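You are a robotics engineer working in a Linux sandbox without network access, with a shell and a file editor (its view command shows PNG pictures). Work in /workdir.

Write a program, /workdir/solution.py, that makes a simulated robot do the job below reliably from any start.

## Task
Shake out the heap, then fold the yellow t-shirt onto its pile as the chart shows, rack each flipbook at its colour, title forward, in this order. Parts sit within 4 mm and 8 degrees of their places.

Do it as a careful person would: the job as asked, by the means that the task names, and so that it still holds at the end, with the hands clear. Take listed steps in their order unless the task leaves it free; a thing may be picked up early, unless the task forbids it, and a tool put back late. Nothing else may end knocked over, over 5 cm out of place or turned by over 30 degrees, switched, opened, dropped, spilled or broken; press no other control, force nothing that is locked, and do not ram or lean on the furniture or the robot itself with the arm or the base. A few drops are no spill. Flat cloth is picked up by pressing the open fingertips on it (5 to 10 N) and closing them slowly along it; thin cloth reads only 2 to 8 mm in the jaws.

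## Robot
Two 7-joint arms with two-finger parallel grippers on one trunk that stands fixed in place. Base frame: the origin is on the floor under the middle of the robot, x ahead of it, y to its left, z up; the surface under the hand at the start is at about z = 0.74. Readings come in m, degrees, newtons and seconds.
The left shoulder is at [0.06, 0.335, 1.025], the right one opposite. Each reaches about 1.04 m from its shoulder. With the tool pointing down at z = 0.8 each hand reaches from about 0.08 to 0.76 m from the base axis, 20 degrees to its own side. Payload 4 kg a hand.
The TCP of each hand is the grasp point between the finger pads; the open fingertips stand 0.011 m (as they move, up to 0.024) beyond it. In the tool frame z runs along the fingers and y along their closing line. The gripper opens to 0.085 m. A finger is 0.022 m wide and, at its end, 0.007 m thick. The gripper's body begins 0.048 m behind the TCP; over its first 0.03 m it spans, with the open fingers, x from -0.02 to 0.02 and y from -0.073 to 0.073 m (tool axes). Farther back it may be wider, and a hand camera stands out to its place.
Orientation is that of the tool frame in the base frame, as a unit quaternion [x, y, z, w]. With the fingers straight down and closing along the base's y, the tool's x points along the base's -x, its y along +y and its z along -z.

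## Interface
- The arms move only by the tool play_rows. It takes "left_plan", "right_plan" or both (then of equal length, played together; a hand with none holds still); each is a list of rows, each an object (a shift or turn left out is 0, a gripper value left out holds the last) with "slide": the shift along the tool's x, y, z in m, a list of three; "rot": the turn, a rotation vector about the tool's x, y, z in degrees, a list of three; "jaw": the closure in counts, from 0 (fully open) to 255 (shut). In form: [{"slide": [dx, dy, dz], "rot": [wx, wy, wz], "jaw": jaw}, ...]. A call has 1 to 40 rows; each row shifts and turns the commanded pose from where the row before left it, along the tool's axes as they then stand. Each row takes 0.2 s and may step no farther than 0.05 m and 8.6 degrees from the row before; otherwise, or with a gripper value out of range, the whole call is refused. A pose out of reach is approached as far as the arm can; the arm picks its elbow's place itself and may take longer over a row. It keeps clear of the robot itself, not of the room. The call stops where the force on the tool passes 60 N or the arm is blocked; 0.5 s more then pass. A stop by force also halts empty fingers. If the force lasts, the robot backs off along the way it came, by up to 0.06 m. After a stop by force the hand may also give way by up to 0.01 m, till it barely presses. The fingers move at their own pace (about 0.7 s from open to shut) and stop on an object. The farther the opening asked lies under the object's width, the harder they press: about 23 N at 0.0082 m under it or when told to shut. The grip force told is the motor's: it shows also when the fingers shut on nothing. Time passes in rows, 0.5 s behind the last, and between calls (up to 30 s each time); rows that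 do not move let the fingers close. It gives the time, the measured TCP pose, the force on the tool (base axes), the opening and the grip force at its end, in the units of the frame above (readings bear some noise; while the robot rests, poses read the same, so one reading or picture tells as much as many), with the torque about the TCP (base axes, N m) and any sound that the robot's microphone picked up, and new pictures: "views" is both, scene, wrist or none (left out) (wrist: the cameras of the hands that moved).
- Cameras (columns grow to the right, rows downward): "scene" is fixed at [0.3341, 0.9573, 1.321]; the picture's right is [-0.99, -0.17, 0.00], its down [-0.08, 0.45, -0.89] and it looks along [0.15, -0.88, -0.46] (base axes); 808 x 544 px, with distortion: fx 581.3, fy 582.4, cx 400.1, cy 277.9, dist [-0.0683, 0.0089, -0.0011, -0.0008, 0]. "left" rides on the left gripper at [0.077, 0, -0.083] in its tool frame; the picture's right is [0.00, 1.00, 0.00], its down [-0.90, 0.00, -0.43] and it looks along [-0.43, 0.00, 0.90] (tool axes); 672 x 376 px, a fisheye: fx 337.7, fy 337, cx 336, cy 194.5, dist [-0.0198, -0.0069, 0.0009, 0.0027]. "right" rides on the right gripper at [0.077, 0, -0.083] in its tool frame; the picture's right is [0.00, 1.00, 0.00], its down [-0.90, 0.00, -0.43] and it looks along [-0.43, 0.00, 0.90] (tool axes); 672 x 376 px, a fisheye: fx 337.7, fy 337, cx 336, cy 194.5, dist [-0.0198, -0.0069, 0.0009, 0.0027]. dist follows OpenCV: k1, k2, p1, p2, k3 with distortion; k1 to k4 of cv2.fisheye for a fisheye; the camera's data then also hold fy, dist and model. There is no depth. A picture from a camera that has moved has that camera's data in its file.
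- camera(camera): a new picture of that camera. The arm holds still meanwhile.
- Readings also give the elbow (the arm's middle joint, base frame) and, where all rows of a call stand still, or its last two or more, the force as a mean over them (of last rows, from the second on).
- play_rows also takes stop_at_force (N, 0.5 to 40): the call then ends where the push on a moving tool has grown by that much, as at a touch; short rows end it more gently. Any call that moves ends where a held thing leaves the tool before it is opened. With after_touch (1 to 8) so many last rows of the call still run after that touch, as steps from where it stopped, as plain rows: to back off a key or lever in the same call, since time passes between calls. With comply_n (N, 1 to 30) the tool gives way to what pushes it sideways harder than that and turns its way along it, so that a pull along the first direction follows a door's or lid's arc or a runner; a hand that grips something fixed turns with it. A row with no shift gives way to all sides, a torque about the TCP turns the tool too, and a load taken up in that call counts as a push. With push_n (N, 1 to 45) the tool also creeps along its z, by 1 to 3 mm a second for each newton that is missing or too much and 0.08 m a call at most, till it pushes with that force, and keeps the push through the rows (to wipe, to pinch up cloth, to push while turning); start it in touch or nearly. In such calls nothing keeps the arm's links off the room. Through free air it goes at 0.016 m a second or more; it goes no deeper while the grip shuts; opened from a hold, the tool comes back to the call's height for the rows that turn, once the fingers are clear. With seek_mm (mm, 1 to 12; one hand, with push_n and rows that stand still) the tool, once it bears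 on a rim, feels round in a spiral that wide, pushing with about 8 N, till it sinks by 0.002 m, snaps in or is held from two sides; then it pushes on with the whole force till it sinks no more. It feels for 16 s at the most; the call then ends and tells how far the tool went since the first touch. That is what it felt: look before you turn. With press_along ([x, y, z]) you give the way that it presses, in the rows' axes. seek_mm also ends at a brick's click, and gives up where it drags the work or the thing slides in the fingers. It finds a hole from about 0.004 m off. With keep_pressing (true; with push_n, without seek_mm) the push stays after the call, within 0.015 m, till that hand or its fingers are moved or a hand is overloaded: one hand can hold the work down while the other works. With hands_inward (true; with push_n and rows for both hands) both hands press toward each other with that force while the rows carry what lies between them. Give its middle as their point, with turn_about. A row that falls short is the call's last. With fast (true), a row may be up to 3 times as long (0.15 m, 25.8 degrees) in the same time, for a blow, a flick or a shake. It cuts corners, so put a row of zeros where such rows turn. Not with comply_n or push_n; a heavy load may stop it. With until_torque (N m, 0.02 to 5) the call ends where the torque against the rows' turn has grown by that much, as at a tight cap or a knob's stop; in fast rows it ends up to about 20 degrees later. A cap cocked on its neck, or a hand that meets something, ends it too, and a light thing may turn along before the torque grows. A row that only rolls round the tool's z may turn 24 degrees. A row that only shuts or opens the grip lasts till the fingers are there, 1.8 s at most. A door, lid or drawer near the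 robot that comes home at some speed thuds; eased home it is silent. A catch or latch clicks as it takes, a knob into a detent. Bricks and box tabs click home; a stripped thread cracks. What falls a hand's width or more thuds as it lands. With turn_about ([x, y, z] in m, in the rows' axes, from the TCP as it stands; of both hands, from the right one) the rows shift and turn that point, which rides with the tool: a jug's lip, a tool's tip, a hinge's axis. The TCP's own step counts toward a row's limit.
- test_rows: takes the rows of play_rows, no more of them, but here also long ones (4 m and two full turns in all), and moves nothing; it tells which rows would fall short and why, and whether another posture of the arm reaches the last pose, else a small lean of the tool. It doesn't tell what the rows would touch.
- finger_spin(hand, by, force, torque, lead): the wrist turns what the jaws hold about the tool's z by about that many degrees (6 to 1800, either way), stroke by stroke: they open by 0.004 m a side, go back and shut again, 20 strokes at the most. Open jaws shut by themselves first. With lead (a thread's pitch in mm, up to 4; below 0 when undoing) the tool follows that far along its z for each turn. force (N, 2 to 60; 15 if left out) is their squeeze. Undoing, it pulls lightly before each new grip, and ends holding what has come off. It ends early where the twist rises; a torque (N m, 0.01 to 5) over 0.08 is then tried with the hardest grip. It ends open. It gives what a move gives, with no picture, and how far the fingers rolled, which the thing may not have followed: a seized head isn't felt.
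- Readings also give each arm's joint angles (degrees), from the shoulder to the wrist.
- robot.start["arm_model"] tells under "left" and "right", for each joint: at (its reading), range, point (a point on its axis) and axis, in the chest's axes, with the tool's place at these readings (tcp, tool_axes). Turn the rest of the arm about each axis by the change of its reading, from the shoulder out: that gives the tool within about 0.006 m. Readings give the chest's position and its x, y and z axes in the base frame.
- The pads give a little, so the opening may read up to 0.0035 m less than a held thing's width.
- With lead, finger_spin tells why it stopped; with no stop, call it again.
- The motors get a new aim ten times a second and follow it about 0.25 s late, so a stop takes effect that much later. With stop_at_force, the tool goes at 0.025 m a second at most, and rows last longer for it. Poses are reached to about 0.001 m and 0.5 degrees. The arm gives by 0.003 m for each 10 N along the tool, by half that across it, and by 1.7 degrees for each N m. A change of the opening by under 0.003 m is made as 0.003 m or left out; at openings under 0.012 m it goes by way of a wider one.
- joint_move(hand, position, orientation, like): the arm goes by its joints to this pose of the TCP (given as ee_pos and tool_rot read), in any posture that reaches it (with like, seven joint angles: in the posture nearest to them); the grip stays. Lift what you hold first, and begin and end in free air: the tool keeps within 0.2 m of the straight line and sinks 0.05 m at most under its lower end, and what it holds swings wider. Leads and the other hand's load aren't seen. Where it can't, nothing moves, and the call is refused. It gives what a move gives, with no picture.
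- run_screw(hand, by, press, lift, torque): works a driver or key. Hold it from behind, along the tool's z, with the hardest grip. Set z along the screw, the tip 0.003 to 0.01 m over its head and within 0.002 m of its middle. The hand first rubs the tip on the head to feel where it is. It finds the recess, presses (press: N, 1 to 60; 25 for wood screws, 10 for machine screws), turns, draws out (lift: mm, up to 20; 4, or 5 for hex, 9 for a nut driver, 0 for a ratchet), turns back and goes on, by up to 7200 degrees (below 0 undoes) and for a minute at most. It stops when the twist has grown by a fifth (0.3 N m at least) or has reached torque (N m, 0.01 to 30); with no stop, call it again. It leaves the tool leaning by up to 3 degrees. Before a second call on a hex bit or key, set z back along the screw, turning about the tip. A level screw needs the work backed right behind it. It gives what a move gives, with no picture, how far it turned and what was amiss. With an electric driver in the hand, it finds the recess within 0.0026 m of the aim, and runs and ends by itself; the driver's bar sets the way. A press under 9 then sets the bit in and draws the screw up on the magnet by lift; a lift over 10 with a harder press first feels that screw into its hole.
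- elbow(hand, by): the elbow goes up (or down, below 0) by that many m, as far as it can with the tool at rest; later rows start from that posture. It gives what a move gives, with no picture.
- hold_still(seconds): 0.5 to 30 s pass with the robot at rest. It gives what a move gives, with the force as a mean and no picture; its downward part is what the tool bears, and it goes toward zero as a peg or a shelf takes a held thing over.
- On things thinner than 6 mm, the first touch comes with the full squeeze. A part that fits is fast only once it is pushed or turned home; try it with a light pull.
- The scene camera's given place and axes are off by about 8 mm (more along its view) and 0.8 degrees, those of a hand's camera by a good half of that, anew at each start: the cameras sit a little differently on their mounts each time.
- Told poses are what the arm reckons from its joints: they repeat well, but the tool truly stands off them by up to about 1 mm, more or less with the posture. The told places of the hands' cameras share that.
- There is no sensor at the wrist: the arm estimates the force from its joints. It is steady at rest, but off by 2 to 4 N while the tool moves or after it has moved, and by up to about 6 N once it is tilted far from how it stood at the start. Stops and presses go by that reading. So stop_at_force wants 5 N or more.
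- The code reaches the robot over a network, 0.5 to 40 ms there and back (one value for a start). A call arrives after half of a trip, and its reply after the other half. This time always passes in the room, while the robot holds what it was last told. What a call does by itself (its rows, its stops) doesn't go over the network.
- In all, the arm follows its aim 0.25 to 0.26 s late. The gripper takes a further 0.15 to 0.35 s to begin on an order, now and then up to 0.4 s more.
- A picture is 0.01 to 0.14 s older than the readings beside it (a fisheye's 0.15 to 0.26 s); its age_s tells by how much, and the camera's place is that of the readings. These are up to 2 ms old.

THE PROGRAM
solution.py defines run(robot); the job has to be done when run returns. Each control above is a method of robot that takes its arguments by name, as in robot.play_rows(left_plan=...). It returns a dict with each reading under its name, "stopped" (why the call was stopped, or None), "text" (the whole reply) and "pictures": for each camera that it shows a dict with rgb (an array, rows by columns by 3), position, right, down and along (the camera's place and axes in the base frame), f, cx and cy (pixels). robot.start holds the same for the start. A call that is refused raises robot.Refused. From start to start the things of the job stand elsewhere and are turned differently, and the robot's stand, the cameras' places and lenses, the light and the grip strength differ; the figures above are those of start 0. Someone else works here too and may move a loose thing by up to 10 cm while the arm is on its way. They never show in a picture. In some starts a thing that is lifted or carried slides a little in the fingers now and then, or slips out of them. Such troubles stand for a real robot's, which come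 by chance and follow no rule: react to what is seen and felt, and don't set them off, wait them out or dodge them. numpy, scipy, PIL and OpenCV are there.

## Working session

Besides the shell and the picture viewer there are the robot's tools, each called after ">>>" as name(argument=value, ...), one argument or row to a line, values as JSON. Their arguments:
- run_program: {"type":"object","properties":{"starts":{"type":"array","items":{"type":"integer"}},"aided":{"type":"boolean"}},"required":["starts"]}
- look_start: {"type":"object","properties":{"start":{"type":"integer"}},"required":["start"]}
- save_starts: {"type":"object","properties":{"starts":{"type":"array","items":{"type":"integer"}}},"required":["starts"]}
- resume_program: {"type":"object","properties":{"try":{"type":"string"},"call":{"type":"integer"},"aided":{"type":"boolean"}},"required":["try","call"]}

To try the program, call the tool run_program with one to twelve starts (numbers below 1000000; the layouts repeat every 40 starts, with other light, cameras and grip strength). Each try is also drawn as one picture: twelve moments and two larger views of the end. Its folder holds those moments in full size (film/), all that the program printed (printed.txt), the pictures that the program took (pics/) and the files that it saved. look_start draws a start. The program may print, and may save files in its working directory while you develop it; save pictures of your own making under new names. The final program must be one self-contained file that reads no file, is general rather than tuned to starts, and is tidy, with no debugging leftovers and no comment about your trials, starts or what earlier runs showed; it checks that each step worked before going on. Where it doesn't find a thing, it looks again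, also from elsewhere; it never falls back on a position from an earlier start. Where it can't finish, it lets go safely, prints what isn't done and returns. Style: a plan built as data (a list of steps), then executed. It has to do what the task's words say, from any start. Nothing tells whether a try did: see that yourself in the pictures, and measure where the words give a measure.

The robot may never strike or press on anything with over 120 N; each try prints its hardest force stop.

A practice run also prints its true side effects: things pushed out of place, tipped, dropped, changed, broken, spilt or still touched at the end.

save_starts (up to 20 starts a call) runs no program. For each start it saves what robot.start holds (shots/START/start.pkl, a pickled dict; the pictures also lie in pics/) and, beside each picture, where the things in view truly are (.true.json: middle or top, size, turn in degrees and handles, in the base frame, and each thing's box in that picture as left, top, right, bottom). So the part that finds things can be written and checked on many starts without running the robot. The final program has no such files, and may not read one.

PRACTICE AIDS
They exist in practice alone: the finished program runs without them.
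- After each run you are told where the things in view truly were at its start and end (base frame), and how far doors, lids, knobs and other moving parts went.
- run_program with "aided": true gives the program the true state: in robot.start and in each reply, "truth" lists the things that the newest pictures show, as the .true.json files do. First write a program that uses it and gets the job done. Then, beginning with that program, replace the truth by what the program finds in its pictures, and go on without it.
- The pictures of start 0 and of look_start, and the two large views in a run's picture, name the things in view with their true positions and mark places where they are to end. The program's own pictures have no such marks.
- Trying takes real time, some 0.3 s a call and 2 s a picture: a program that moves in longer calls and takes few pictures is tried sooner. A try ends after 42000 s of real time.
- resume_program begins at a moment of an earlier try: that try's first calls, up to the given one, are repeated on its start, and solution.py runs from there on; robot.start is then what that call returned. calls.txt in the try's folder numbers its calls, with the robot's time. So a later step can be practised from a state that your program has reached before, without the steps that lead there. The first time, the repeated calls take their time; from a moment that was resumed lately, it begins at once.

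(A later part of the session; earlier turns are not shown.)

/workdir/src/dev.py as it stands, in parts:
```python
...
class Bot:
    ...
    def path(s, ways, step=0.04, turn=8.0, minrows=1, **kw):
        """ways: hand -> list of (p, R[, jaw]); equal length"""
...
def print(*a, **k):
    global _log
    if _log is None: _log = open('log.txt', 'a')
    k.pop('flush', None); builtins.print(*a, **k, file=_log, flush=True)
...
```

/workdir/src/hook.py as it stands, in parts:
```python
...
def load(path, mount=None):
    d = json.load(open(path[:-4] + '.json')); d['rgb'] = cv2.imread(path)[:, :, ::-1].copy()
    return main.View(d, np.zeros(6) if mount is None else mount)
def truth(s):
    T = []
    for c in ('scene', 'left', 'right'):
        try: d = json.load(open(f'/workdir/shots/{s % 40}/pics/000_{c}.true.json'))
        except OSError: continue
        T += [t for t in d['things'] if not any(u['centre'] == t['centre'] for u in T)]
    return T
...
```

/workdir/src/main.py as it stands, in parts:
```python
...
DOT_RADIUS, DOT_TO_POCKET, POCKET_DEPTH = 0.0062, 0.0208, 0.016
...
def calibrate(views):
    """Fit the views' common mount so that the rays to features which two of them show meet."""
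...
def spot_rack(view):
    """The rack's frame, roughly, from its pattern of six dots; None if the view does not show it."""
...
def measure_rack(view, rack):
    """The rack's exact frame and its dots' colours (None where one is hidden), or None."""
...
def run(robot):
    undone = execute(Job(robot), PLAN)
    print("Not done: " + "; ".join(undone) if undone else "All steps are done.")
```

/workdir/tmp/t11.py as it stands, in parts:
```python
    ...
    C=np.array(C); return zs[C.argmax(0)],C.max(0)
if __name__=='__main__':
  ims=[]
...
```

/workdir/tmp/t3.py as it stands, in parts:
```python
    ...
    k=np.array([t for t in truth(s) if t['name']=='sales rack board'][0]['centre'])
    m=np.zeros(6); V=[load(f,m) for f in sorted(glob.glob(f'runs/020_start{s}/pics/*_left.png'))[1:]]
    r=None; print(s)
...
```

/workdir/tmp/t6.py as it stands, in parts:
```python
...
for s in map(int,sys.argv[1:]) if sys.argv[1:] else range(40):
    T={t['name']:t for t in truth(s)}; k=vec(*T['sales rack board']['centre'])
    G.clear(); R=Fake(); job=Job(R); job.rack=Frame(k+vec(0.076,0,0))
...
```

```bash
cd /workdir; sed -n 1,40p runs/026_start61/log.txt | cut -c1-220; sed -n 313,392p runs/026_start61/log.txt | cut -c1-220; ls runs/026_start61/pics | tr '\n' ' '
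```

```text
STEP find the rack 0
1 joint_move  travel<look_down<overviews<survey_rack<execute t 8.1 real 19  
       l [0.4955 0.3102 1.152 ] F [1.1, 1.2, -1.2] op 0.0851 0.0 q [-6, -1, -9, 94, 1, 62, -4]
2 hold_still  settle<look_down<overviews<survey_rack<execute t 9.2 real 3  
3 camera left look<look_down<overviews<survey_rack<execute t 9.2 real 2  
       TRUTH {'centre': [0.714, -0.437, 0.774], 'corners': [[0.609, -0.444, 0.742], [0.817, -0.513, 0.745], [0.822, -0.424, 0.753], [0.691, -0.33, 0.749]], 'top_z': 0.86, 'own_corners': [[0.78, -0.417, 0.742], [0.726, -0
4 joint_move  travel<park<survey_rack<execute<run t 18.9 real 22  
       r [ 0.4476 -0.5211  1.0636] F [1.6, 1.0, -1.0] op 0.0851 0.1 q [-35, 8, -3, 97, -8, 63, 35]
5 joint_move  travel<calibrate_over<survey_rack<execute<run t 26.3 real 19  
       l [0.4066 0.3085 0.9576] F [-1.4, 0.7, -1.2] op 0.0851 0.1 q [-34, 22, -1, 119, -46, 68, 129]
6 hold_still  settle<calibrate_over<survey_rack<execute<run t 27.3 real 3  
7 camera left look<calibrate_over<survey_rack<execute<run t 27.3 real 2  
       TRUTH {'centre': [0.714, -0.437, 0.774], 'corners': [[0.609, -0.444, 0.742], [0.817, -0.513, 0.745], [0.822, -0.424, 0.753], [0.691, -0.33, 0.749]], 'top_z': 0.86, 'own_corners': [[0.78, -0.417, 0.742], [0.726, -0
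8 joint_move  travel<calibrate_over<survey_rack<execute<run t 30.8 real 8  
       l [0.4072 0.2602 0.9355] F [-0.6, -0.3, -0.9] op 0.0851 0.1 q [-13, 9, 0, 130, -47, 40, 76]
9 hold_still  settle<calibrate_over<survey_rack<execute<run t 31.9 real 2  
10 camera left look<calibrate_over<survey_rack<execute<run t 31.9 real 2  
       TRUTH {'centre': [0.714, -0.437, 0.774], 'corners': [[0.609, -0.444, 0.742], [0.817, -0.513, 0.745], [0.822, -0.424, 0.753], [0.691, -0.33, 0.749]], 'top_z': 0.86, 'own_corners': [[0.78, -0.417, 0.742], [0.726, -0
11 joint_move  travel<calibrate_over<survey_rack<execute<run t 38.8 real 15  
       l [0.3852 0.2086 1.0023] F [1.1, 1.9, -1.2] op 0.0851 0.1 q [31, -6, -1, 126, 21, 39, -45]
12 hold_still  settle<calibrate_over<survey_rack<execute<run t 39.8 real 3  
13 camera left look<calibrate_over<survey_rack<execute<run t 39.8 real 1  
       TRUTH {'centre': [0.714, -0.437, 0.774], 'corners': [[0.609, -0.444, 0.742], [0.817, -0.513, 0.745], [0.822, -0.424, 0.753], [0.691, -0.33, 0.749]], 'top_z': 0.86, 'own_corners': [[0.78, -0.417, 0.742], [0.726, -0
14 joint_move  travel<calibrate_over<survey_rack<execute<run t 42.5 real 6  
       l [0.4254 0.1609 0.9401] F [2.2, -0.1, -0.1] op 0.0851 0.1 q [44, 25, 2, 101, 25, 66, -82]
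15 hold_still  settle<calibrate_over<survey_rack<execute<run t 43.5 real 3  
16 camera left look<calibrate_over<survey_rack<execute<run t 43.5 real 2  
       TRUTH {'centre': [0.714, -0.437, 0.774], 'corners': [[0.609, -0.444, 0.742], [0.817, -0.513, 0.745], [0.822, -0.424, 0.753], [0.691, -0.33, 0.749]], 'top_z': 0.86, 'own_corners': [[0.78, -0.417, 0.742], [0.726, -0
17 joint_move  travel<calibrate_over<survey_rack<execute<run t 46.7 real 8  
       l [0.407  0.1085 0.9582] F [2.1, 1.0, -1.3] op 0.0851 0.2 q [57, 40, 2, 84, 31, 90, -131]
18 hold_still  settle<calibrate_over<survey_rack<execute<run t 47.8 real 3  
19 camera left look<calibrate_over<survey_rack<execute<run t 47.8 real 2  
       TRUTH {'centre': [0.714, -0.437, 0.774], 'corners': [[0.609, -0.444, 0.742], [0.817, -0.513, 0.745], [0.822, -0.424, 0.753], [0.691, -0.33, 0.749]], 'top_z': 0.86, 'own_corners': [[0.78, -0.417, 0.742], [0.726, -0
left mount [ 0.001   0.0045 -0.0058  0.0088 -0.001  -0.0018]
20 joint_move  travel<look_down<survey_rack<execute<run t 54.6 real 15  
       l [0.4052 0.2089 0.9722] F [0.8, 1.9, -1.0] op 0.0851 0.2 q [28, 0, -1, 128, 24, 32, -48]
21 hold_still  settle<look_down<survey_rack<execute<run t 55.7 real 3  
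22 camera left look<look_down<survey_rack<execute<run t 55.7 real 2  
       TRUTH {'centre': [0.714, -0.437, 0.774], 'corners': [[0.609, -0.444, 0.742], [0.817, -0.513, 0.745], [0.822, -0.424, 0.753], [0.691, -0.33, 0.749]], 'top_z': 0.86, 'own_corners': [[0.78, -0.417, 0.742], [0.726, -0
STEP find the pile 22
STEP rack the book of pocket 1 148
149 joint_move  travel<look_down<filled_pockets<rack_book<execute t 256.5 real 7  
       l [0.4574 0.2068 1.0021] F [2.3, 0.7, -1.8] op 0.0851 0.1 q [27, 3, 3, 118, 18, 37, -37]
150 hold_still  settle<look_down<filled_pockets<rack_book<execute t 257.5 real 2  
151 camera left look<look_down<filled_pockets<rack_book<execute t 257.5 real 2  
       TRUTH {'centre': [0.454, -0.129, 0.745], 'corners': [[0.309, 0.054, 0.751], [0.319, -0.293, 0.752], [0.668, -0.288, 0.745], [0.672, 0.024, 0.742]], 'top_z': 0.771, 'own_corners': [[0.672, 0.024, 0.742], [0.668, -0
152 joint_move  travel<look_down<find_standing_book<rack_book<execute t 260.3 real 6  
       l [0.2857 0.2074 1.0018] F [1.1, 1.0, -1.3] op 0.0851 0.1 q [52, -17, 0, 135, 26, 49, -67]
153 hold_still  settle<look_down<find_standing_book<rack_book<execute t 261.3 real 2  
154 camera left look<look_down<find_standing_book<rack_book<execute t 261.3 real 1  
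       TRUTH {'centre': [0.454, -0.129, 0.745], 'corners': [[0.309, 0.054, 0.751], [0.319, -0.293, 0.752], [0.668, -0.288, 0.745], [0.672, 0.024, 0.742]], 'top_z': 0.771, 'own_corners': [[0.672, 0.024, 0.742], [0.668, -0
155 joint_move  travel<carry_book<rack_book<execute<run t 264.1 real 6  
       l [0.3163 0.1655 0.9408] F [0.3, 0.2, -2.8] op 0.0851 0.0 q [32, 8, 0, 120, 0, 52, -33]
156 play_rows  follow<carry_book<rack_book<execute<run t 265.2 real 3  
       l [0.316  0.1648 0.8808] F [0.1, -1.5, -1.6] op 0.0692 0.0 q [32, 14, -1, 126, 0, 40, -32]
157 play_rows  follow<move<carry_book<rack_book<execute t 267.3 real 5  
       l [0.3155 0.1652 0.8412] F [-0.2, 0.0, -0.8] op 0.0692 0.0 q [32, 20, -1, 129, 0, 31, -32]
158 play_rows  jaws<carry_book<rack_book<execute<run t 269.4 real 8  
       l [0.3157 0.1646 0.8419] F [1.7, -2.9, -1.5] op 0.0559 21.3 q [32, 20, -1, 129, 0, 31, -33]
159 play_rows  follow<carry_book<rack_book<execute<run t 272.7 real 13  
       l [0.4467 0.2457 0.8892] F [0.5, 0.4, -0.4] op 0.0559 22.1 q [16, 23, 6, 110, -3, 47, -9]
160 play_rows  follow<move<seat_book<carry_book<rack_book t 273.4 real 4  
       l [0.447  0.246  0.8769] F [0.2, 0.8, -2.0] op 0.0559 21.9 q [16, 24, 5, 110, -3, 46, -9]
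161 play_rows  follow<move<seat_book<carry_book<rack_book t 275.2 real 8  
       l [0.4475 0.2447 0.8499] F [-0.1, -3.2, 6.8] op 0.0559 22.0 q [16, 27, 5, 113, -4, 40, -8]
short 0.0009000000000000119
162 play_rows  jaws<carry_book<rack_book<execute<run t 277.6 real 10  
       l [0.4472 0.2447 0.8499] F [1.2, -0.8, -0.4] op 0.0651 0.1 q [16, 27, 5, 113, -4, 40, -8]
163 play_rows  follow<carry_book<rack_book<execute<run t 279.2 real 4  
       l [0.4478 0.2449 0.9273] F [0.6, -0.9, -1.7] op 0.0851 0.1 q [16, 20, 5, 106, -3, 54, -10]
STEP rack the book of pocket 2 163
164 joint_move  travel<look_down<filled_pockets<rack_book<execute t 281.3 real 6  
       l [0.4565 0.2078 1.0024] F [0.7, 1.3, -2.5] op 0.0851 0.0 q [25, 3, 1, 118, 17, 37, -36]
165 hold_still  settle<look_down<filled_pockets<rack_book<execute t 282.3 real 3  
166 camera left look<look_down<filled_pockets<rack_book<execute t 282.3 real 1  
       TRUTH {'centre': [0.454, -0.129, 0.745], 'corners': [[0.309, 0.054, 0.751], [0.319, -0.293, 0.752], [0.668, -0.288, 0.745], [0.672, 0.024, 0.742]], 'top_z': 0.771, 'own_corners': [[0.672, 0.024, 0.742], [0.668, -0
167 joint_move  travel<look_down<find_standing_book<rack_book<execute t 285.1 real 6  
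       l [0.2857 0.2089 1.0024] F [-0.7, 1.1, -2.4] op 0.0851 0.0 q [52, -18, 0, 135, 26, 49, -66]
168 hold_still  settle<look_down<find_standing_book<rack_book<execute t 286.2 real 2  
169 camera left look<look_down<find_standing_book<rack_book<execute t 286.2 real 1  
       TRUTH {'centre': [0.454, -0.129, 0.745], 'corners': [[0.309, 0.054, 0.751], [0.319, -0.293, 0.752], [0.668, -0.288, 0.745], [0.672, 0.024, 0.742]], 'top_z': 0.771, 'own_corners': [[0.672, 0.024, 0.742], [0.668, -0
170 joint_move  travel<carry_book<rack_book<execute<run t 289.8 real 9  
       l [0.372  0.2506 0.941 ] F [-0.8, -1.2, -1.4] op 0.0851 0.1 q [16, 10, 2, 118, 0, 53, -14]
171 play_rows  follow<carry_book<rack_book<execute<run t 291.0 real 3  
       l [0.3709 0.2516 0.8808] F [1.6, -0.4, -1.4] op 0.0692 0.1 q [14, 16, 1, 123, -1, 41, -12]
172 play_rows  follow<move<carry_book<rack_book<execute t 293.1 real 5  
       l [0.3725 0.2508 0.8411] F [-0.6, -0.5, 0.3] op 0.0692 0.1 q [15, 21, 2, 126, -1, 32, -13]
173 play_rows  jaws<carry_book<rack_book<execute<run t 294.9 real 6  
       l [0.3726 0.2496 0.8422] F [-0.4, -3.4, 1.7] op 0.0559 21.9 q [15, 21, 2, 126, -1, 32, -13]
174 play_rows  follow<carry_book<rack_book<execute<run t 297.9 real 11  
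       l [0.4476 0.1703 0.8885] F [0.3, -1.0, -1.9] op 0.0559 21.6 q [22, 26, 0, 106, 1, 49, -23]
175 play_rows  follow<move<seat_book<carry_book<rack_book t 298.6 real 3  
       l [0.4467 0.1711 0.8771] F [0.9, -1.3, -1.7] op 0.0559 21.8 q [22, 27, -1, 106, 0, 47, -23]
176 play_rows  follow<move<seat_book<carry_book<rack_book t 300.2 real 6 stopped in row 1 (left hand): the force on the tool changed by as much as was asked; the commanded pose now lies on the row's line, as far along as
       l [0.4472 0.1696 0.8652] F [-0.4, -0.6, -1.9] op 0.0559 21.3 q [22, 28, -1, 107, 0, 45, -22]
short 0.016199999999999992
177 play_rows  follow<move<seat_book<carry_book<rack_book t 301.4 real 9 stopped in row 1 (left hand): the force on the tool changed by as much as was asked; the commanded pose now lies on the row's line, as far along as
       l [0.4481 0.1696 0.8643] F [-1.0, -0.2, -0.9] op 0.0559 21.4 q [22, 28, -1, 107, 1, 45, -22]
short 0.01529999999999998
178 play_rows  follow<move<seat_book<carry_book<rack_book t 302.1 real 5  
       l [0.4464 0.1706 0.8728] F [-0.6, 0.2, -2.3] op 0.0559 21.4 q [22, 27, -1, 107, 1, 46, -22]
179 play_rows  follow<move<seat_book<carry_book<rack_book t 302.9 real 5  
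       l [0.452  0.1706 0.8761] F [-0.5, -0.8, -2.4] op 0.0559 21.3 q [21, 27, -1, 105, 0, 48, -22]
180 play_rows  follow<move<seat_book<carry_book<rack_book t 304.4 real 13 stopped in row 1 (left hand): the force on the tool changed by as much as was asked; the commanded pose now lies on the row's line, as far along a
       l [0.4513 0.1693 0.8638] F [-1.1, -0.3, -0.4] op 0.0559 21.4 q [22, 28, 0, 106, 0, 45, -22]
short 0.014800000000000035
181 play_rows  follow<move<seat_book<carry_book<rack_book t 305.7 real 10 stopped in row 1 (left hand): the force on the tool changed by as much as was asked; the commanded pose now lies on the row's line, as far along a
       l [0.4525 0.1693 0.8629] F [-0.5, -1.5, -0.4] op 0.0559 21.6 q [22, 28, 0, 107, 0, 45, -22]
short 0.013900000000000023
182 play_rows  follow<move<seat_book<carry_book<rack_book t 306.4 real 6  
       l [0.4504 0.1697 0.8708] F [-0.2, -1.6, -2.3] op 0.0559 22.0 q [22, 28, 0, 106, 0, 46, -22]
183 play_rows  follow<move<seat_book<carry_book<rack_book t 307.2 real 5  
       l [0.4434 0.1707 0.877 ] F [-0.6, 0.1, -1.5] op 0.0559 21.1 q [22, 26, -1, 107, 0, 47, -22]
184 play_rows  follow<move<seat_book<carry_book<rack_book t 308.9 real 12  
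       l [0.4429 0.1701 0.8475] F [-0.9, 0.4, -0.9] op 0.0559 20.6 q [22, 30, -1, 109, 0, 42, -22]
short -0.0014999999999999458
185 play_rows  jaws<carry_book<rack_book<execute<run t 310.0 real 8  
       l [0.4428 0.1701 0.8476] F [0.4, 0.0, -1.0] op 0.0651 0.0 q [22, 29, 0, 109, 0, 42, -23]
186 play_rows  follow<carry_book<rack_book<execute<run t 311.7 real 9  
       l [0.4435 0.1704 0.927 ] F [-1.2, -1.1, -1.3] op 0.0851 0.0 q [22, 22, -1, 103, 0, 56, -22]
000_left.json 000_left.png 000_right.json 000_right.png 000_scene.json 000_scene.png 004_left.json 004_left.png 010_left.json 010_left.png 014_left.json 014_left.png 018_left.json 018_left.png 021_left.json 021_left.png 025_left.json 025_left.png 029_left.json 029_left.png 033_right.json 033_right.png 037_right.json 037_right.png 041_right.json 041_right.png 045_right.json 045_right.png 048_right.json 048_right.png 052_right.json 052_right.png 056_right.json 056_right.png 059_right.json 059_right.png 063_right.json 063_right.png 066_right.json 066_right.png 073_scene.json 073_scene.png 075_scene.json 075_scene.png 079_scene.json 079_scene.png 081_left.json 081_left.png 088_scene.json 088_scene.png 090_scene.json 090_scene.png 093_scene.json 093_scene.png 096_scene.json 096_scene.png 098_left.json 098_left.png 105_scene.json 105_scene.png 107_scene.json 107_scene.png 110_scene.json 110_scene.png 113_scene.json 113_scene.png 115_left.json 115_left.png 122_scene.json 122_scene.png 124_scene.json 124_scene.png 127_scene.json 127_scene.png 130_scene.json 130_scene.png 132_left.json 132_left.png 135_scene.json 135_scene.png 139_right.json 139_right.png 143_right.json 143_right.png 149_scene.json 149_scene.png 151_scene.json 151_scene.png 154_scene.json 154_scene.png 157_scene.json 157_scene.png 173_left.json 173_left.png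 176_left.json 176_left.png 189_left.json 189_left.png 192_left.json 192_left.png 214_left.json 214_left.png 217_left.json 217_left.png 230_left.json 230_left.png 234_left.json 234_left.png 247_left.json 247_left.png 250_left.json 250_left.png 264_left.json 264_left.png 267_left.json 267_left.png 280_left.json 280_left.png 285_left.json 285_left.png 288_left.json 288_left.png 292_left.json 292_left.png 295_left.json 295_left.png 298_left.json 298_left.png 301_left.json 301_left.png 306_left.json 306_left.png 310_left.json 310_left.png 313_left.json 313_left.png 316_left.json 316_left.png 319_left.json 319_left.png 324_left.json 324_left.png 327_left.json 327_left.png 331_left.json 331_left.png 334_left.json 334_left.png 337_left.json 337_left.png 342_left.json 342_left.png 345_left.json 345_left.png 348_left.json 348_left.png 352_left.json 352_left.png 355_left.json 355_left.png 360_left.json 360_left.png 363_left.json 363_left.png 366_left.json 366_left.png 369_left.json 369_left.png 372_left.json 372_left.png 
```

```bash
cd /workdir; cat tmp/mont.py; python3 tmp/mont.py tmp/m.png 2 1.3 runs/026_start61/pics/029_left.png runs/026_start61/pics/176_left.png runs/026_start61/pics/189_left.png runs/026_start61/pics/214_left.png; cat runs/026_start61/pics/029_left.json
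```

```text
import sys,cv2,numpy as np,os
# usage: mont.py out cols scale files...
out,cols,sc=sys.argv[1],int(sys.argv[2]),float(sys.argv[3]); fs=sys.argv[4:]
ims=[]
for f in fs:
    i=cv2.imread(f); i=cv2.resize(i,None,fx=sc,fy=sc,interpolation=cv2.INTER_AREA if sc<1 else cv2.INTER_CUBIC)
    cv2.putText(i,os.path.basename(f)[:-4],(5,16),0,0.55,(0,0,255),2); ims.append(i)
H=max(i.shape[0] for i in ims);W=max(i.shape[1] for i in ims)
ims=[cv2.copyMakeBorder(i,0,H-i.shape[0],0,W-i.shape[1],0) for i in ims]
while len(ims)%cols: ims.append(np.zeros_like(ims[0]))
cv2.imwrite(out,np.vstack([np.hstack(ims[r:r+cols]) for r in range(0,len(ims),cols)]))
{"position": [0.4403, 0.2095, 1.0803], "right": [-0.0023, -1.0, -0.0036], "down": [-1.0, 0.0023, 0.0031], "along": [-0.0031, 0.0036, -1.0], "f": 337.7, "cx": 336.0, "cy": 194.5, "fy": 337.0, "dist": [-0.0198, -0.0069, 0.0009, 0.0027], "model": "fisheye", "age_s": 0.212}
```

View /workdir/tmp/m.png

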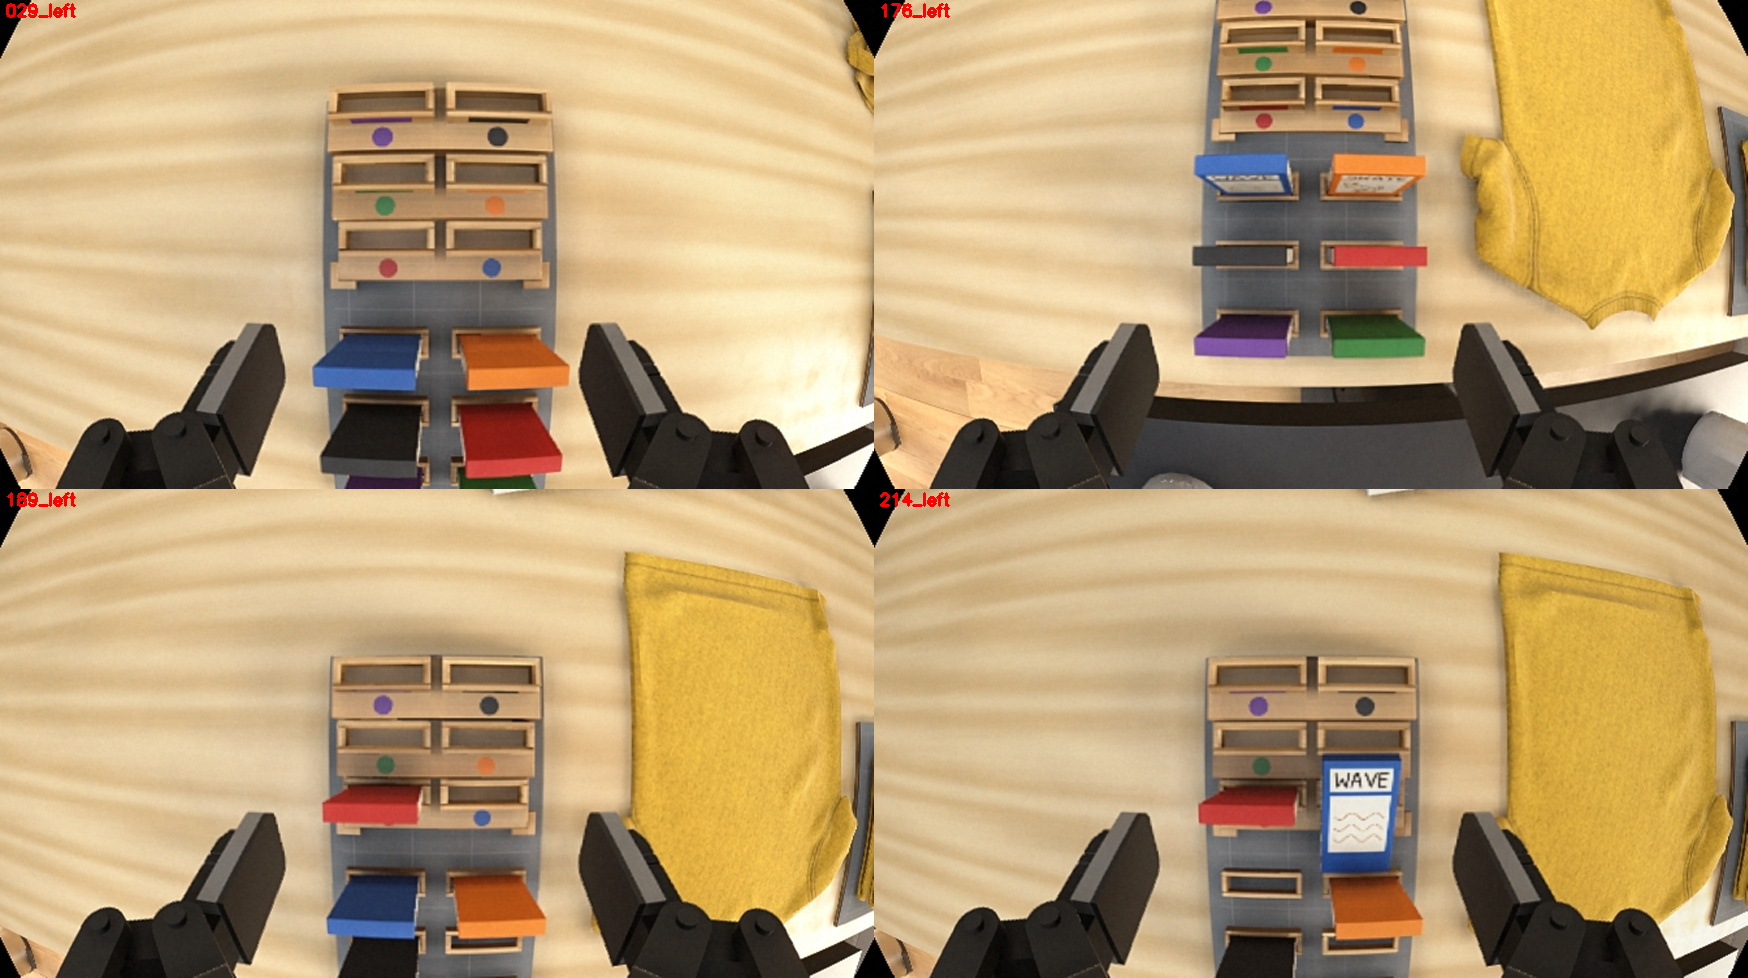

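```bash
cd /workdir; for s in 51 74 64; do echo == $s; grep -n -B8 -A8 "left the tool" runs/026_start$s/log.txt | grep -v TRUTH | cut -c1-330; done; grep -l "left the tool" runs/*/log.txt
```

```text
== 51
416-194 joint_move  travel<carry_book<rack_book<execute<run t 374.6 real 4  
417-       l [0.364  0.2129 0.9405] F [0.6, -0.1, 0.2] op 0.0851 0.0 q [21, 10, 0, 117, 0, 53, -21]
418-195 play_rows  follow<carry_book<rack_book<execute<run t 375.8 real 3  
419-       l [0.3639 0.2129 0.8814] F [1.8, -2.0, -0.3] op 0.0691 0.0 q [21, 17, 0, 122, 0, 41, -21]
420-196 play_rows  follow<move<carry_book<rack_book<execute t 377.9 real 5  
421-       l [0.364  0.2135 0.8407] F [2.6, -1.9, -0.1] op 0.0691 0.0 q [20, 22, 0, 126, -1, 33, -19]
422-197 play_rows  jaws<carry_book<rack_book<execute<run t 379.8 real 5  
423-       l [0.364  0.2135 0.8411] F [2.9, -2.0, 0.0] op 0.056 29.0 q [20, 22, 0, 126, -1, 33, -19]
424:198 play_rows  follow<carry_book<rack_book<execute<run t 381.2 real 5 stopped in row 4 (left hand): the held thing left the tool; the commanded pose is now the measured one {'stopped in row 4 (left hand)': 'the held thing left the tool; the commanded pose is now the measured one'}
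425-       l [0.3639 0.2137 0.9271] F [0.8, -2.4, -0.8] op 0.0157 2.3 q [20, 11, 0, 118, 0, 50, -20]
426:Trouble at 'rack the book of pocket 1': stopped in row 4 (left hand): the held thing left the tool; the commanded pose is now the measured one
427-199 play_rows  jaws<let_go<execute<run t 382.5 real 4  
428-       l [0.364  0.2137 0.927 ] F [3.2, -1.7, 0.0] op 0.0344 0.1 q [20, 12, 0, 118, 0, 50, -20]
429-200 play_rows  follow<move<let_go<execute<run t 383.3 real 2  
430-       l [0.364  0.2136 0.9632] F [1.1, -1.3, -0.7] op 0.0344 0.0 q [20, 8, 0, 114, 0, 57, -20]
431-201 play_rows  jaws<let_go<execute<run t 384.6 real 3  
432-       l [0.364  0.2139 0.9619] F [0.9, -1.1, 0.0] op 0.0851 0.0 q [20, 8, 0, 114, 0, 57, -20]
433-202 play_rows  jaws<let_go<execute<run t 385.3 real 2  
434-       r [ 0.3513 -0.4926  1.0323] F [2.7, 0.1, -0.4] op 0.0851 0.1 q [-39, -8, 5, 122, -22, 49, 57]
== 74
424-198 joint_move  travel<carry_book<rack_book<execute<run t 383.6 real 9  
425-       l [0.3666 0.1138 0.9408] F [0.1, -1.0, 0.1] op 0.0848 0.1 q [34, 16, -1, 108, 0, 55, -35]
426-199 play_rows  follow<carry_book<rack_book<execute<run t 384.8 real 4  
427-       l [0.3656 0.113  0.8809] F [-0.7, 0.1, 0.8] op 0.0696 0.0 q [34, 22, -1, 114, 1, 44, -35]
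428-200 play_rows  follow<move<carry_book<rack_book<execute t 386.9 real 8  
429-       l [0.3661 0.1132 0.8411] F [-0.6, -0.5, 0.6] op 0.0696 0.0 q [34, 26, -1, 117, 1, 37, -36]
430-201 play_rows  jaws<carry_book<rack_book<execute<run t 388.6 real 8  
431-       l [0.3665 0.1129 0.8412] F [-0.4, -0.7, 0.6] op 0.056 31.5 q [34, 26, -1, 117, 1, 37, -36]
432:202 play_rows  follow<carry_book<rack_book<execute<run t 390.1 real 8 stopped in row 5 (left hand): the held thing left the tool; the commanded pose is now the measured one {'stopped in row 5 (left hand)': 'the held thing left the tool; the commanded pose is now the measured one'}
433-       l [0.3659 0.1139 0.9439] F [-1.4, -0.3, -0.1] op 0.0016 0.4 q [34, 16, -2, 109, 0, 55, -35]
434:Trouble at 'rack the book of pocket 1': stopped in row 5 (left hand): the held thing left the tool; the commanded pose is now the measured one
435-203 play_rows  jaws<let_go<execute<run t 391.9 real 9  
436-       l [0.3657 0.1141 0.944 ] F [-1.7, -0.2, 0.2] op 0.0851 0.1 q [34, 16, -2, 109, 0, 55, -35]
437-204 play_rows  jaws<let_go<execute<run t 392.6 real 5  
438-       r [ 0.3775 -0.5957  1.0322] F [-0.1, 0.2, -1.5] op 0.0851 0.0 q [-57, 6, -2, 109, -26, 54, 72]
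439-STEP rack the book of pocket 1 204
440-205 joint_move  travel<look_down<filled_pockets<rack_book<execute t 394.3 real 10  
441-       l [0.5082 0.155  1.0023] F [-0.2, 0.3, -0.1] op 0.0851 0.0 q [30, 12, 2, 108, 18, 40, -40]
442-206 hold_still  settle<look_down<filled_pockets<rack_book<execute t 395.3 real 3  
== 64
571-272 joint_move  travel<carry_book<rack_book<execute<run t 509.4 real 6  
572-       l [0.3151 0.6461 0.9409] F [-1.5, 0.5, -2.2] op 0.0851 0.1 q [-51, 20, 1, 103, -1, 57, 51]
573-273 play_rows  follow<carry_book<rack_book<execute<run t 510.5 real 4  
574-       l [0.3151 0.6476 0.8806] F [-0.6, 3.6, -0.2] op 0.0692 0.0 q [-50, 25, 1, 108, 0, 47, 50]
575-274 play_rows  follow<move<carry_book<rack_book<execute t 512.6 real 7  
576-       l [0.3147 0.6477 0.8411] F [0.4, 1.2, -2.6] op 0.0688 0.0 q [-50, 29, 1, 111, 0, 40, 50]
577-275 play_rows  jaws<carry_book<rack_book<execute<run t 514.2 real 8  
578-       l [0.3148 0.6476 0.8412] F [0.3, 1.1, -2.5] op 0.0559 39.4 q [-50, 29, 1, 111, 0, 40, 50]
579:276 play_rows  follow<carry_book<rack_book<execute<run t 515.3 real 6 stopped in row 4 (left hand): the held thing left the tool; the commanded pose is now the measured one {'stopped in row 4 (left hand)': 'the held thing left the tool; the commanded pose is now the measured one'}
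580-       l [0.3145 0.6466 0.9353] F [-1.3, 0.2, -1.1] op 0.0421 2.0 q [-51, 20, 1, 104, 0, 56, 51]
581:Trouble at 'rack the book of pocket 6': stopped in row 4 (left hand): the held thing left the tool; the commanded pose is now the measured one
582-277 play_rows  jaws<let_go<execute<run t 516.9 real 8  
583-       l [0.3146 0.6468 0.9353] F [-1.1, 0.9, -2.0] op 0.0575 0.1 q [-51, 20, 1, 104, 0, 56, 51]
584-278 play_rows  follow<move<let_go<execute<run t 517.6 real 4  
585-       l [0.3145 0.647  0.9624] F [-1.4, 0.3, 0.1] op 0.0575 0.2 q [-51, 18, 1, 101, 0, 61, 51]
586-279 play_rows  jaws<let_go<execute<run t 518.7 real 6  
587-       l [0.3145 0.647  0.9624] F [-1.3, 0.4, 0.0] op 0.0851 0.0 q [-51, 18, 1, 101, 0, 61, 51]
588-280 play_rows  jaws<let_go<execute<run t 519.4 real 4  
589-       r [ 0.2942 -0.0768  1.032 ] F [-0.7, -1.3, 0.0] op 0.0851 0.0 q [61, -1, -6, 116, 27, 58, -81]
runs/007_start0/log.txt
runs/021_start37/log.txt
runs/022_start31/log.txt
runs/026_start51/log.txt
runs/026_start64/log.txt
runs/026_start74/log.txt
runs/026_start77/log.txt
```

```bash
cd /workdir; for s in 007_start0 021_start37 022_start31 026_start77; do echo == $s; grep -n -B4 -A3 "left the tool" runs/$s/log.txt | grep -v TRUTH | cut -c1-260; done; sed -n 434,520p runs/026_start51/log.txt | grep -v TRUTH | cut -c1-200; cat runs/026_start51/printed.txt | tail -30 | cut -c1-400
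```

```text
== 007_start0
20-12 play_rows t 37.4 real 17.1  
21-     left [0.6751 0.2881 1.2609] F [0.0, -4.2, 0.3] op 0.0052 4.7 q [-37, 19, -50, 67, 4, 56, 14]
22-     right [ 0.6745 -0.1488  1.2603] F [0.4, 4.7, -1.4] op 0.0012 22.3 q [10, 16, -6, 66, -3, 54, 6]
24:14 play_rows t 38.4 real 17.2 stopped in row 1 (left hand): the held thing left the tool; the commanded pose is now the measured one {'stopped in row 1 (left hand)': 'the held thing left the tool; the commanded pose is now the measured one'}
25-     left [0.6747 0.3121 1.2587] F [-0.1, -2.0, -0.5] op 0.0 14.7 q [-40, 20, -50, 67, 4, 56, 17]
26-     right [ 0.6751 -0.1728  1.2597] F [-1.2, 0.5, -0.8] op 0.0012 23.0 q [7, 15, -6, 67, -4, 54, 8]
== 021_start37
204-       l [0.3157 0.7474 0.8411] F [-1.2, 2.0, 3.4] op 0.0689 0.0 q [-58, 37, 2, 94, -1, 49, 60]
205-124 play_rows  jaws<carry_book<run t 197.8 real 7  
206-       l [0.3157 0.7473 0.8415] F [1.1, 1.2, 0.2] op 0.0561 39.9 q [-58, 37, 1, 95, -1, 48, 60]
207-125 camera left look<carry_book<run t 197.8 real 2  
208:126 play_rows  follow<carry_book<run t 199.2 real 4 stopped in row 5 (left hand): the held thing left the tool; the commanded pose is now the measured one {'stopped in row 5 (left hand)': 'the held thing left the tool; the commanded pose is now the measure
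209-       l [0.3149 0.7478 0.9462] F [-1.4, 0.2, -0.6] op 0.0185 1.9 q [-57, 29, 2, 86, -1, 64, 59]
210-Traceback (most recent call last):
211-  File "solution.py", line 11, in run
--
217-                       (seat + (POCKET_DEPTH + 0.008) * UP, put)]}, step=0.03)
218-                       ^^^^^^^^^^^^^^^^^^^^^^^^^^^^^^^^^^^^^^^^^^^^^^^^^^^^^^^
219-  File "/workdir/src/main.py", line 307, in follow
220-    raise Trouble(stopped or f"the {missed[0]} hand fell short of its place")
221:main.Trouble: stopped in row 5 (left hand): the held thing left the tool; the commanded pose is now the measured one
222-
== 022_start31
92-61 play_rows  jaws<press_and_pinch<pinch<regrip_cuffs<<lambda> t 120.6 real 2  
93-       l [ 0.808  -0.0245  0.7826] F [-1.4, -3.1, -0.5] op 0.0 33.8 q [25, 71, -1, 37, 2, 46, 0]
94-62 play_rows  follow<press_and_pinch<pinch<regrip_cuffs<<lambda> t 122.0 real 3  
95-       r [ 0.5205 -0.2871  0.7674] F [-1.7, -0.9, 0.3] op 0.0348 0.1 q [-2, 39, -5, 115, -7, 16, 32]
96:63 play_rows  press_and_pinch<pinch<regrip_cuffs<<lambda><run t 123.6 real 5 stopped in row 3 (right hand): the held thing left the tool; the commanded pose is now the measured one {'stopped in row 3 (right hand)': 'the held thing left the tool; the command
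97-       r [ 0.5208 -0.2877  0.7655] F [-1.7, 0.3, -0.2] op 0.0 33.4 q [-2, 40, -5, 114, -7, 16, 32]
98-64 play_rows  follow<move<press_and_pinch<pinch<regrip_cuffs t 124.3 real 3  
99-       r [ 0.5207 -0.2878  0.7856] F [-1.4, 0.0, -1.0] op 0.0 33.4 q [-2, 37, -5, 114, -7, 19, 31]
== 026_start77
350-       r [0.6709 0.3331 0.913 ] F [0.6, -0.8, 1.2] op 0.0851 0.1 q [46, 65, -2, 38, 0, 34, 3]
351-172 play_rows  follow<pinch<fold_hem<execute<run t 334.1 real 16  
352-       l [0.6638 0.4394 0.7685] F [1.3, -1.8, 1.3] op 0.0435 0.4 q [-34, 55, -10, 93, -63, 34, 124]
353-       r [0.6707 0.3334 0.7695] F [0.9, -0.1, 4.6] op 0.0435 0.0 q [45, 76, -4, 39, 0, 23, 5]
354:173 play_rows  jaws<pinch<fold_hem<execute<run t 335.9 real 57 stopped in row 1 (right hand): the held thing left the tool; the commanded pose is now the measured one {'stopped in row 1 (right hand)': 'the held thing left the tool; the commanded pose is no
355-       l [0.6636 0.4388 0.7679] F [1.0, -2.5, -0.2] op 0.0019 39.8 q [-34, 55, -10, 93, -63, 33, 124]
356-       r [0.6703 0.3345 0.7711] F [0.3, 0.3, 3.0] op 0.0035 40.3 q [45, 76, -4, 39, 0, 23, 5]
357-174 camera scene fold_hem<execute<run t 335.9 real 3  
       r [ 0.3513 -0.4926  1.0323] F [2.7, 0.1, -0.4] op 0.0851 0.1 q [-39, -8, 5, 122, -22, 49, 57]
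STEP rack the book of pocket 1 202
203 joint_move  travel<look_down<filled_pockets<rack_book<execute t 387.2 real 4  
       l [0.5052 0.2572 1.0016] F [1.6, -1.1, -0.3] op 0.0851 0.1 q [16, 7, 4, 114, 8, 35, -18]
204 hold_still  settle<look_down<filled_pockets<rack_book<execute t 388.2 real 3  
205 camera left look<look_down<filled_pockets<rack_book<execute t 388.2 real 2  
206 joint_move  travel<look_down<find_standing_book<rack_book<execute t 390.5 real 6  
       l [0.3349 0.2575 1.0017] F [2.8, -1.8, -0.3] op 0.0851 0.1 q [27, -16, 0, 134, 17, 40, -37]
207 hold_still  settle<look_down<find_standing_book<rack_book<execute t 391.6 real 2  
208 camera left look<look_down<find_standing_book<rack_book<execute t 391.6 real 2  
209 joint_move  travel<carry_book<rack_book<execute<run t 393.6 real 6  
       l [0.3451 0.2139 0.9409] F [1.7, -0.7, -0.2] op 0.0851 0.0 q [22, 8, 0, 120, 0, 53, -23]
210 play_rows  follow<carry_book<rack_book<execute<run t 394.7 real 3  
       l [0.344  0.2159 0.8806] F [1.9, -0.9, -0.5] op 0.0691 0.1 q [21, 15, 0, 126, 0, 40, -22]
211 play_rows  follow<move<carry_book<rack_book<execute t 396.8 real 5  
       l [0.3447 0.2145 0.8412] F [0.9, 0.6, 0.7] op 0.0691 0.1 q [22, 20, 0, 129, 0, 31, -22]
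212 play_rows  jaws<carry_book<rack_book<execute<run t 398.5 real 6  
       l [0.3447 0.2144 0.8415] F [0.7, 0.6, 0.5] op 0.056 28.4 q [22, 20, 0, 129, 0, 31, -23]
213 play_rows  follow<carry_book<rack_book<execute<run t 401.8 real 13  
       l [0.4961 0.2944 0.888 ] F [1.5, -0.7, -0.5] op 0.056 28.9 q [8, 27, 4, 102, -3, 50, -1]
214 play_rows  follow<move<seat_book<carry_book<rack_book t 402.6 real 3  
       l [0.4964 0.2947 0.8777] F [1.7, -0.8, -0.9] op 0.056 28.8 q [8, 29, 5, 102, -3, 49, -2]
215 play_rows  follow<move<seat_book<carry_book<rack_book t 404.0 real 6 stopped in row 1 (left hand): the force on the tool changed by as much as was asked; the commanded pose now lies on the row's l
       l [0.4963 0.2945 0.8693] F [1.4, -0.9, 1.0] op 0.056 28.9 q [8, 29, 5, 103, -3, 48, -2]
short 0.020299999999999985
216 play_rows  follow<move<seat_book<carry_book<rack_book t 405.1 real 6 stopped in row 1 (left hand): the force on the tool changed by as much as was asked; the commanded pose now lies on the row's l
       l [0.4966 0.2943 0.8688] F [1.4, -0.2, -1.2] op 0.056 28.4 q [8, 29, 4, 103, -3, 47, -1]
short 0.01980000000000004
217 play_rows  follow<move<seat_book<carry_book<rack_book t 405.9 real 3  
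       l [0.4964 0.2946 0.8774] F [1.0, -1.4, -0.8] op 0.056 28.6 q [8, 28, 5, 103, -3, 49, -2]
218 play_rows  follow<move<seat_book<carry_book<rack_book t 406.6 real 3  
       l [0.5001 0.2949 0.8766] F [-0.4, -0.7, -0.3] op 0.056 28.4 q [8, 29, 5, 102, -3, 49, -1]
219 play_rows  follow<move<seat_book<carry_book<rack_book t 408.0 real 6 stopped in row 1 (left hand): the force on the tool changed by as much as was asked; the commanded pose now lies on the row's l
       l [0.5004 0.2947 0.8692] F [2.9, -2.3, -0.6] op 0.056 28.3 q [8, 30, 4, 102, -3, 48, -1]
short 0.020199999999999996
220 play_rows  follow<move<seat_book<carry_book<rack_book t 409.1 real 5 stopped in row 1 (left hand): the force on the tool changed by as much as was asked; the commanded pose now lies on the row's l
       l [0.5007 0.2948 0.8688] F [1.5, -1.4, 0.6] op 0.056 28.4 q [8, 30, 4, 102, -3, 48, -1]
short 0.01980000000000004
221 play_rows  follow<move<seat_book<carry_book<rack_book t 409.9 real 3  
       l [0.5001 0.2948 0.8767] F [2.4, -0.6, -1.4] op 0.056 28.0 q [8, 29, 4, 102, -3, 49, -1]
222 play_rows  follow<move<seat_book<carry_book<rack_book t 410.6 real 2  
       l [0.4917 0.2941 0.8772] F [2.6, -0.5, -0.2] op 0.056 28.3 q [8, 28, 4, 104, -3, 48, -2]
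223 play_rows  follow<move<seat_book<carry_book<rack_book t 412.0 real 5 stopped in row 1 (left hand): the force on the tool changed by as much as was asked; the commanded pose now lies on the row's l
       l [0.4922 0.2945 0.8678] F [2.4, -1.7, 0.7] op 0.056 28.5 q [8, 29, 4, 104, -3, 47, -2]
short 0.01880000000000004
224 play_rows  follow<move<seat_book<carry_book<rack_book t 413.2 real 5 stopped in row 1 (left hand): the force on the tool changed by as much as was asked; the commanded pose now lies on the row's l
       l [0.4924 0.2946 0.8672] F [2.8, -1.7, 0.1] op 0.056 28.5 q [8, 29, 4, 104, -3, 47, -2]
short 0.018199999999999994
225 play_rows  follow<move<seat_book<carry_book<rack_book t 413.9 real 3  
       l [0.4929 0.2944 0.8757] F [2.1, -1.6, -2.2] op 0.056 28.5 q [8, 28, 4, 104, -3, 48, -2]
226 play_rows  follow<move<seat_book<carry_book<rack_book t 414.7 real 2  
       l [0.4955 0.2974 0.8767] F [1.9, -1.6, -0.6] op 0.056 28.0 q [7, 28, 4, 103, -3, 49, -1]
227 play_rows  follow<move<seat_book<carry_book<rack_book t 416.1 real 5 stopped in row 1 (left hand): the force on the tool changed by as much as was asked; the commanded pose now lies on the row's l
       l [0.4952 0.297  0.8679] F [1.5, 0.0, 1.3] op 0.056 28.1 q [7, 29, 4, 104, -3, 47, -1]
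short 0.018900000000000028
228 play_rows  follow<move<seat_book<carry_book<rack_book t 417.2 real 5 stopped in row 1 (left hand): the force on the tool changed by as much as was asked; the commanded pose now lies on the row's l
       l [0.4965 0.2967 0.8675] F [2.2, -0.2, -1.0] op 0.056 28.2 q [7, 30, 4, 103, -3, 47, -1]
short 0.018500000000000072
229 play_rows  follow<move<seat_book<carry_book<rack_book t 418.0 real 3  
       l [0.496  0.2968 0.8755] F [2.9, -1.5, -2.0] op 0.056 28.6 q [7, 29, 4, 103, -3, 48, -1]
230 play_rows  follow<move<seat_book<carry_book<rack_book t 418.7 real 3  
       l [0.496  0.292  0.8776] F [1.3, -1.2, -1.0] op 0.056 28.8 q [8, 28, 4, 103, -3, 49, -2]
231 play_rows  follow<move<seat_book<carry_book<rack_book t 420.3 real 5 stopped in row 1 (left hand): the force on the tool changed by as much as was asked; the commanded pose now lies on the row's l
       l [0.496  0.2922 0.8639] F [1.2, -1.3, 0.6] op 0.056 28.0 q [8, 30, 4, 104, -3, 47, -2]
short 0.014900000000000024
232 play_rows  follow<move<seat_book<carry_book<rack_book t 421.5 real 5 stopped in row 1 (left hand): the force on the tool changed by as much as was asked; the commanded pose now lies on the row's l
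       l [0.4969 0.2927 0.8636] F [1.8, -0.6, 1.2] op 0.056 28.1 q [8, 30, 4, 104, -3, 47, -2]
short 0.014600000000000057
233 play_rows  follow<move<seat_book<carry_book<rack_book t 422.2 real 3  
       l [0.496  0.2929 0.8718] F [1.7, 0.2, -0.5] op 0.056 28.2 q [8, 29, 4, 103, -3, 48, -2]
234 play_rows  follow<move<seat_book<carry_book<rack_book t 423.0 real 2  
       l [0.5044 0.2947 0.8764] F [1.1, -0.8, -1.2] op 0.056 28.2 q [7, 30, 4, 101, -3, 50, -2]
235 play_rows  follow<move<seat_book<carry_book<rack_book t 424.4 real 5 stopped in row 1 (left hand): the force on the tool changed by as much as was asked; the commanded pose now lies on the row's l
       l [0.5055 0.2947 0.8676] F [2.7, -1.1, 1.6] op 0.056 27.8 q [7, 30, 4, 102, -3, 48, -2]
short 0.01860000000000006
236 play_rows  follow<move<seat_book<carry_book<rack_book t 425.7 real 5 stopped in row 1 (left hand): the force on the tool changed by as much as was asked; the commanded pose now lies on the row's l
       l [0.5084 0.2947 0.8664] F [-0.2, -1.1, -1.0] op 0.056 28.2 q [7, 31, 4, 102, -3, 48, -2]
short 0.01739999999999997
237 play_rows  follow<move<seat_book<carry_book<rack_book t 426.5 real 5  
       l [0.5087 0.2947 0.8751] F [1.4, -0.7, -0.7] op 0.056 28.8 q [7, 30, 4, 101, -3, 49, -2]
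238 play_rows  follow<move<seat_book<carry_book<rack_book t 427.2 real 3  
       l [0.4871 0.295  0.8771] F [1.1, -1.5, -0.7] op 0.056 28.7 q [7, 28, 4, 104, -3, 48, -2]
239 play_rows  follow<move<seat_book<carry_book<rack_book t 428.8 real 9 stopped in row 1 (left hand): the force on the tool changed by as much as was asked; the commanded pose now lies on the row's l
       l [0.4865 0.2948 0.8617] F [1.9, -0.8, -1.2] op 0.056 28.1 q [8, 29, 4, 106, -3, 46, -2]
short 0.012700000000000045
```

```bash
cd /workdir; cat > tmp/t20.py <<'EOF'
"""left calibration: sift only vs sift + dots, against the truth"""
import sys, glob; sys.path.insert(0,'/workdir/src')
from hook import *
import main
from multiprocessing import Pool
def one(run):
    s=int(run.split('start')[-1])
    fs=sorted(glob.glob(run+'/pics/*_left.png'))[1:8]
    if len(fs)<7: return ''
    T=truth(s); k=[t for t in T if t['name']=='sales rack board']
    if not k: return ''
    k=np.array(k[0]['centre'])[:2]+(0.052+0.044-DOT_TO_POCKET,0)
    mount=np.zeros(6); views=[load(f,mount) for f in fs]
    rough=spot_rack(views[0])
    if rough is None: return run+' no rough'
    out=run[5:].ljust(14)
    def report(tag):
        m=measure_rack(views[6], spot_rack(views[0]) or rough)
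        return ' %s %s %5.2f %s'%(tag, np.round(1000*(m[0].origin[:2]-k),1), m[0].heading, np.round(mount*1000).astype(int)) if m else ' %s none'%tag
    main.print=lambda *a: None
    calibrate(views[:6]); out+=report('sift')
    if hasattr(main,'refine_mount'):
        n=main.refine_mount(views[:7], spot_rack(views[0]) or rough); out+=report('dots')+' '+str(n)
    return out
if __name__=='__main__':
    runs=[r for p in sys.argv[1:] for r in sorted(glob.glob('runs/%s_start*'%p))]
    with Pool(8) as p:
        for o in p.imap(one,runs):
            if o: print(o)
EOF
nproc; time python3 tmp/t20.py 026 025 2>&1 | tail -30; ls runs/021_start37/pics | tr '\n' ' '
```

```text
2
026_start48    sift [1.  1.2] -0.08 [0 3 0 8 5 0]
026_start51    sift [0.3 1.3] -0.47 [ -1   3 -12   6   3   4]
026_start54    sift [-0.7  0.8] -0.40 [ 0  0 -3  5  1  8]
026_start59    sift [0.3 1.4] -0.32 [ 5 -1 -4 -1  6 -3]
026_start60    sift [0.5 0.8] -0.20 [ 1  1 -6 -3 -2 10]
026_start61    sift [1.4 2.3] -0.12 [ 1  5 -6  9 -1 -2]
runs/026_start64 no rough
026_start65    sift [1.4 0.9] -0.11 [ 0  3  1 -5  6  0]
026_start71    sift [-0.8 -1.1] -0.15 [-2  4 -8  2 -2 -1]
026_start73    sift [-0.3  1.4] -0.21 [-2  0  8 -2  3  6]
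026_start74    sift [ 1.6 -0.2] -0.19 [-1  6 -4 -5 -5 -8]
026_start77    sift none
025_start10    sift [0.9 1.3] -0.14 [ 2  1 -7  0  4 -4]
025_start12    sift [-0.7  0.7] -0.16 [ 2  3 -2  2  4  0]
025_start15    sift [-1.2  0.7] -0.15 [ 1  2  5 -2 -1  5]
025_start21    sift [0.9 0.4] -0.07 [ 1 -1 -3 -6  0  5]
025_start26    sift [1.5 0.6] -0.20 [ 3 -6  1 -3  3  0]
025_start29    sift [-0.6 -0.4] -0.18 [ 1 -2 11 -3 -9 12]
025_start32    sift [1.1 0.4] -0.19 [ 1 -2 -3  1 -2  0]
025_start33    sift [-0.9  0.1] -0.09 [ 4  2 -6  5  1 -7]
025_start34    sift [ 2.  -1.4] -0.30 [ 0  0 -4 -1  7  3]
025_start4     sift [-0.2 -0.8] -0.03 [ 2 -1  1  5  0 -7]
025_start5     sift [0.2 0.3] -0.18 [  5   0 -10  -3   7   1]
025_start9     sift [1.  0.6] -0.11 [-3 -2  2  3 -6  5]
000_left.json 000_left.png 000_right.json 000_right.png 000_scene.json 000_scene.png 004_right.json 004_right.png 008_left.json 008_left.png 012_left.json 012_left.png 015_left.json 015_left.png 019_left.json 019_left.png 023_left.json 023_left.png 027_left.json 027_left.png 031_left.json 031_left.png 034_left.json 034_left.png 038_left.json 038_left.png 044_left.json 044_left.png 048_left.json 048_left.png 056_left.json 056_left.png 060_left.json 060_left.png 066_left.json 066_left.png 070_left.json 070_left.png 078_left.json 078_left.png 081_left.json 081_left.png 087_left.json 087_left.png 091_left.json 091_left.png 099_left.json 099_left.png 102_left.json 102_left.png 108_left.json 108_left.png 112_left.json 112_left.png 120_left.json 120_left.png 123_left.json 123_left.png 129_left.json 129_left.png 132_left.json 132_left.png 140_left.json 140_left.png 143_left.json 143_left.png 149_left.json 149_left.png 
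real	1m37.312s
user	3m6.587s
sys	0m2.802s
```

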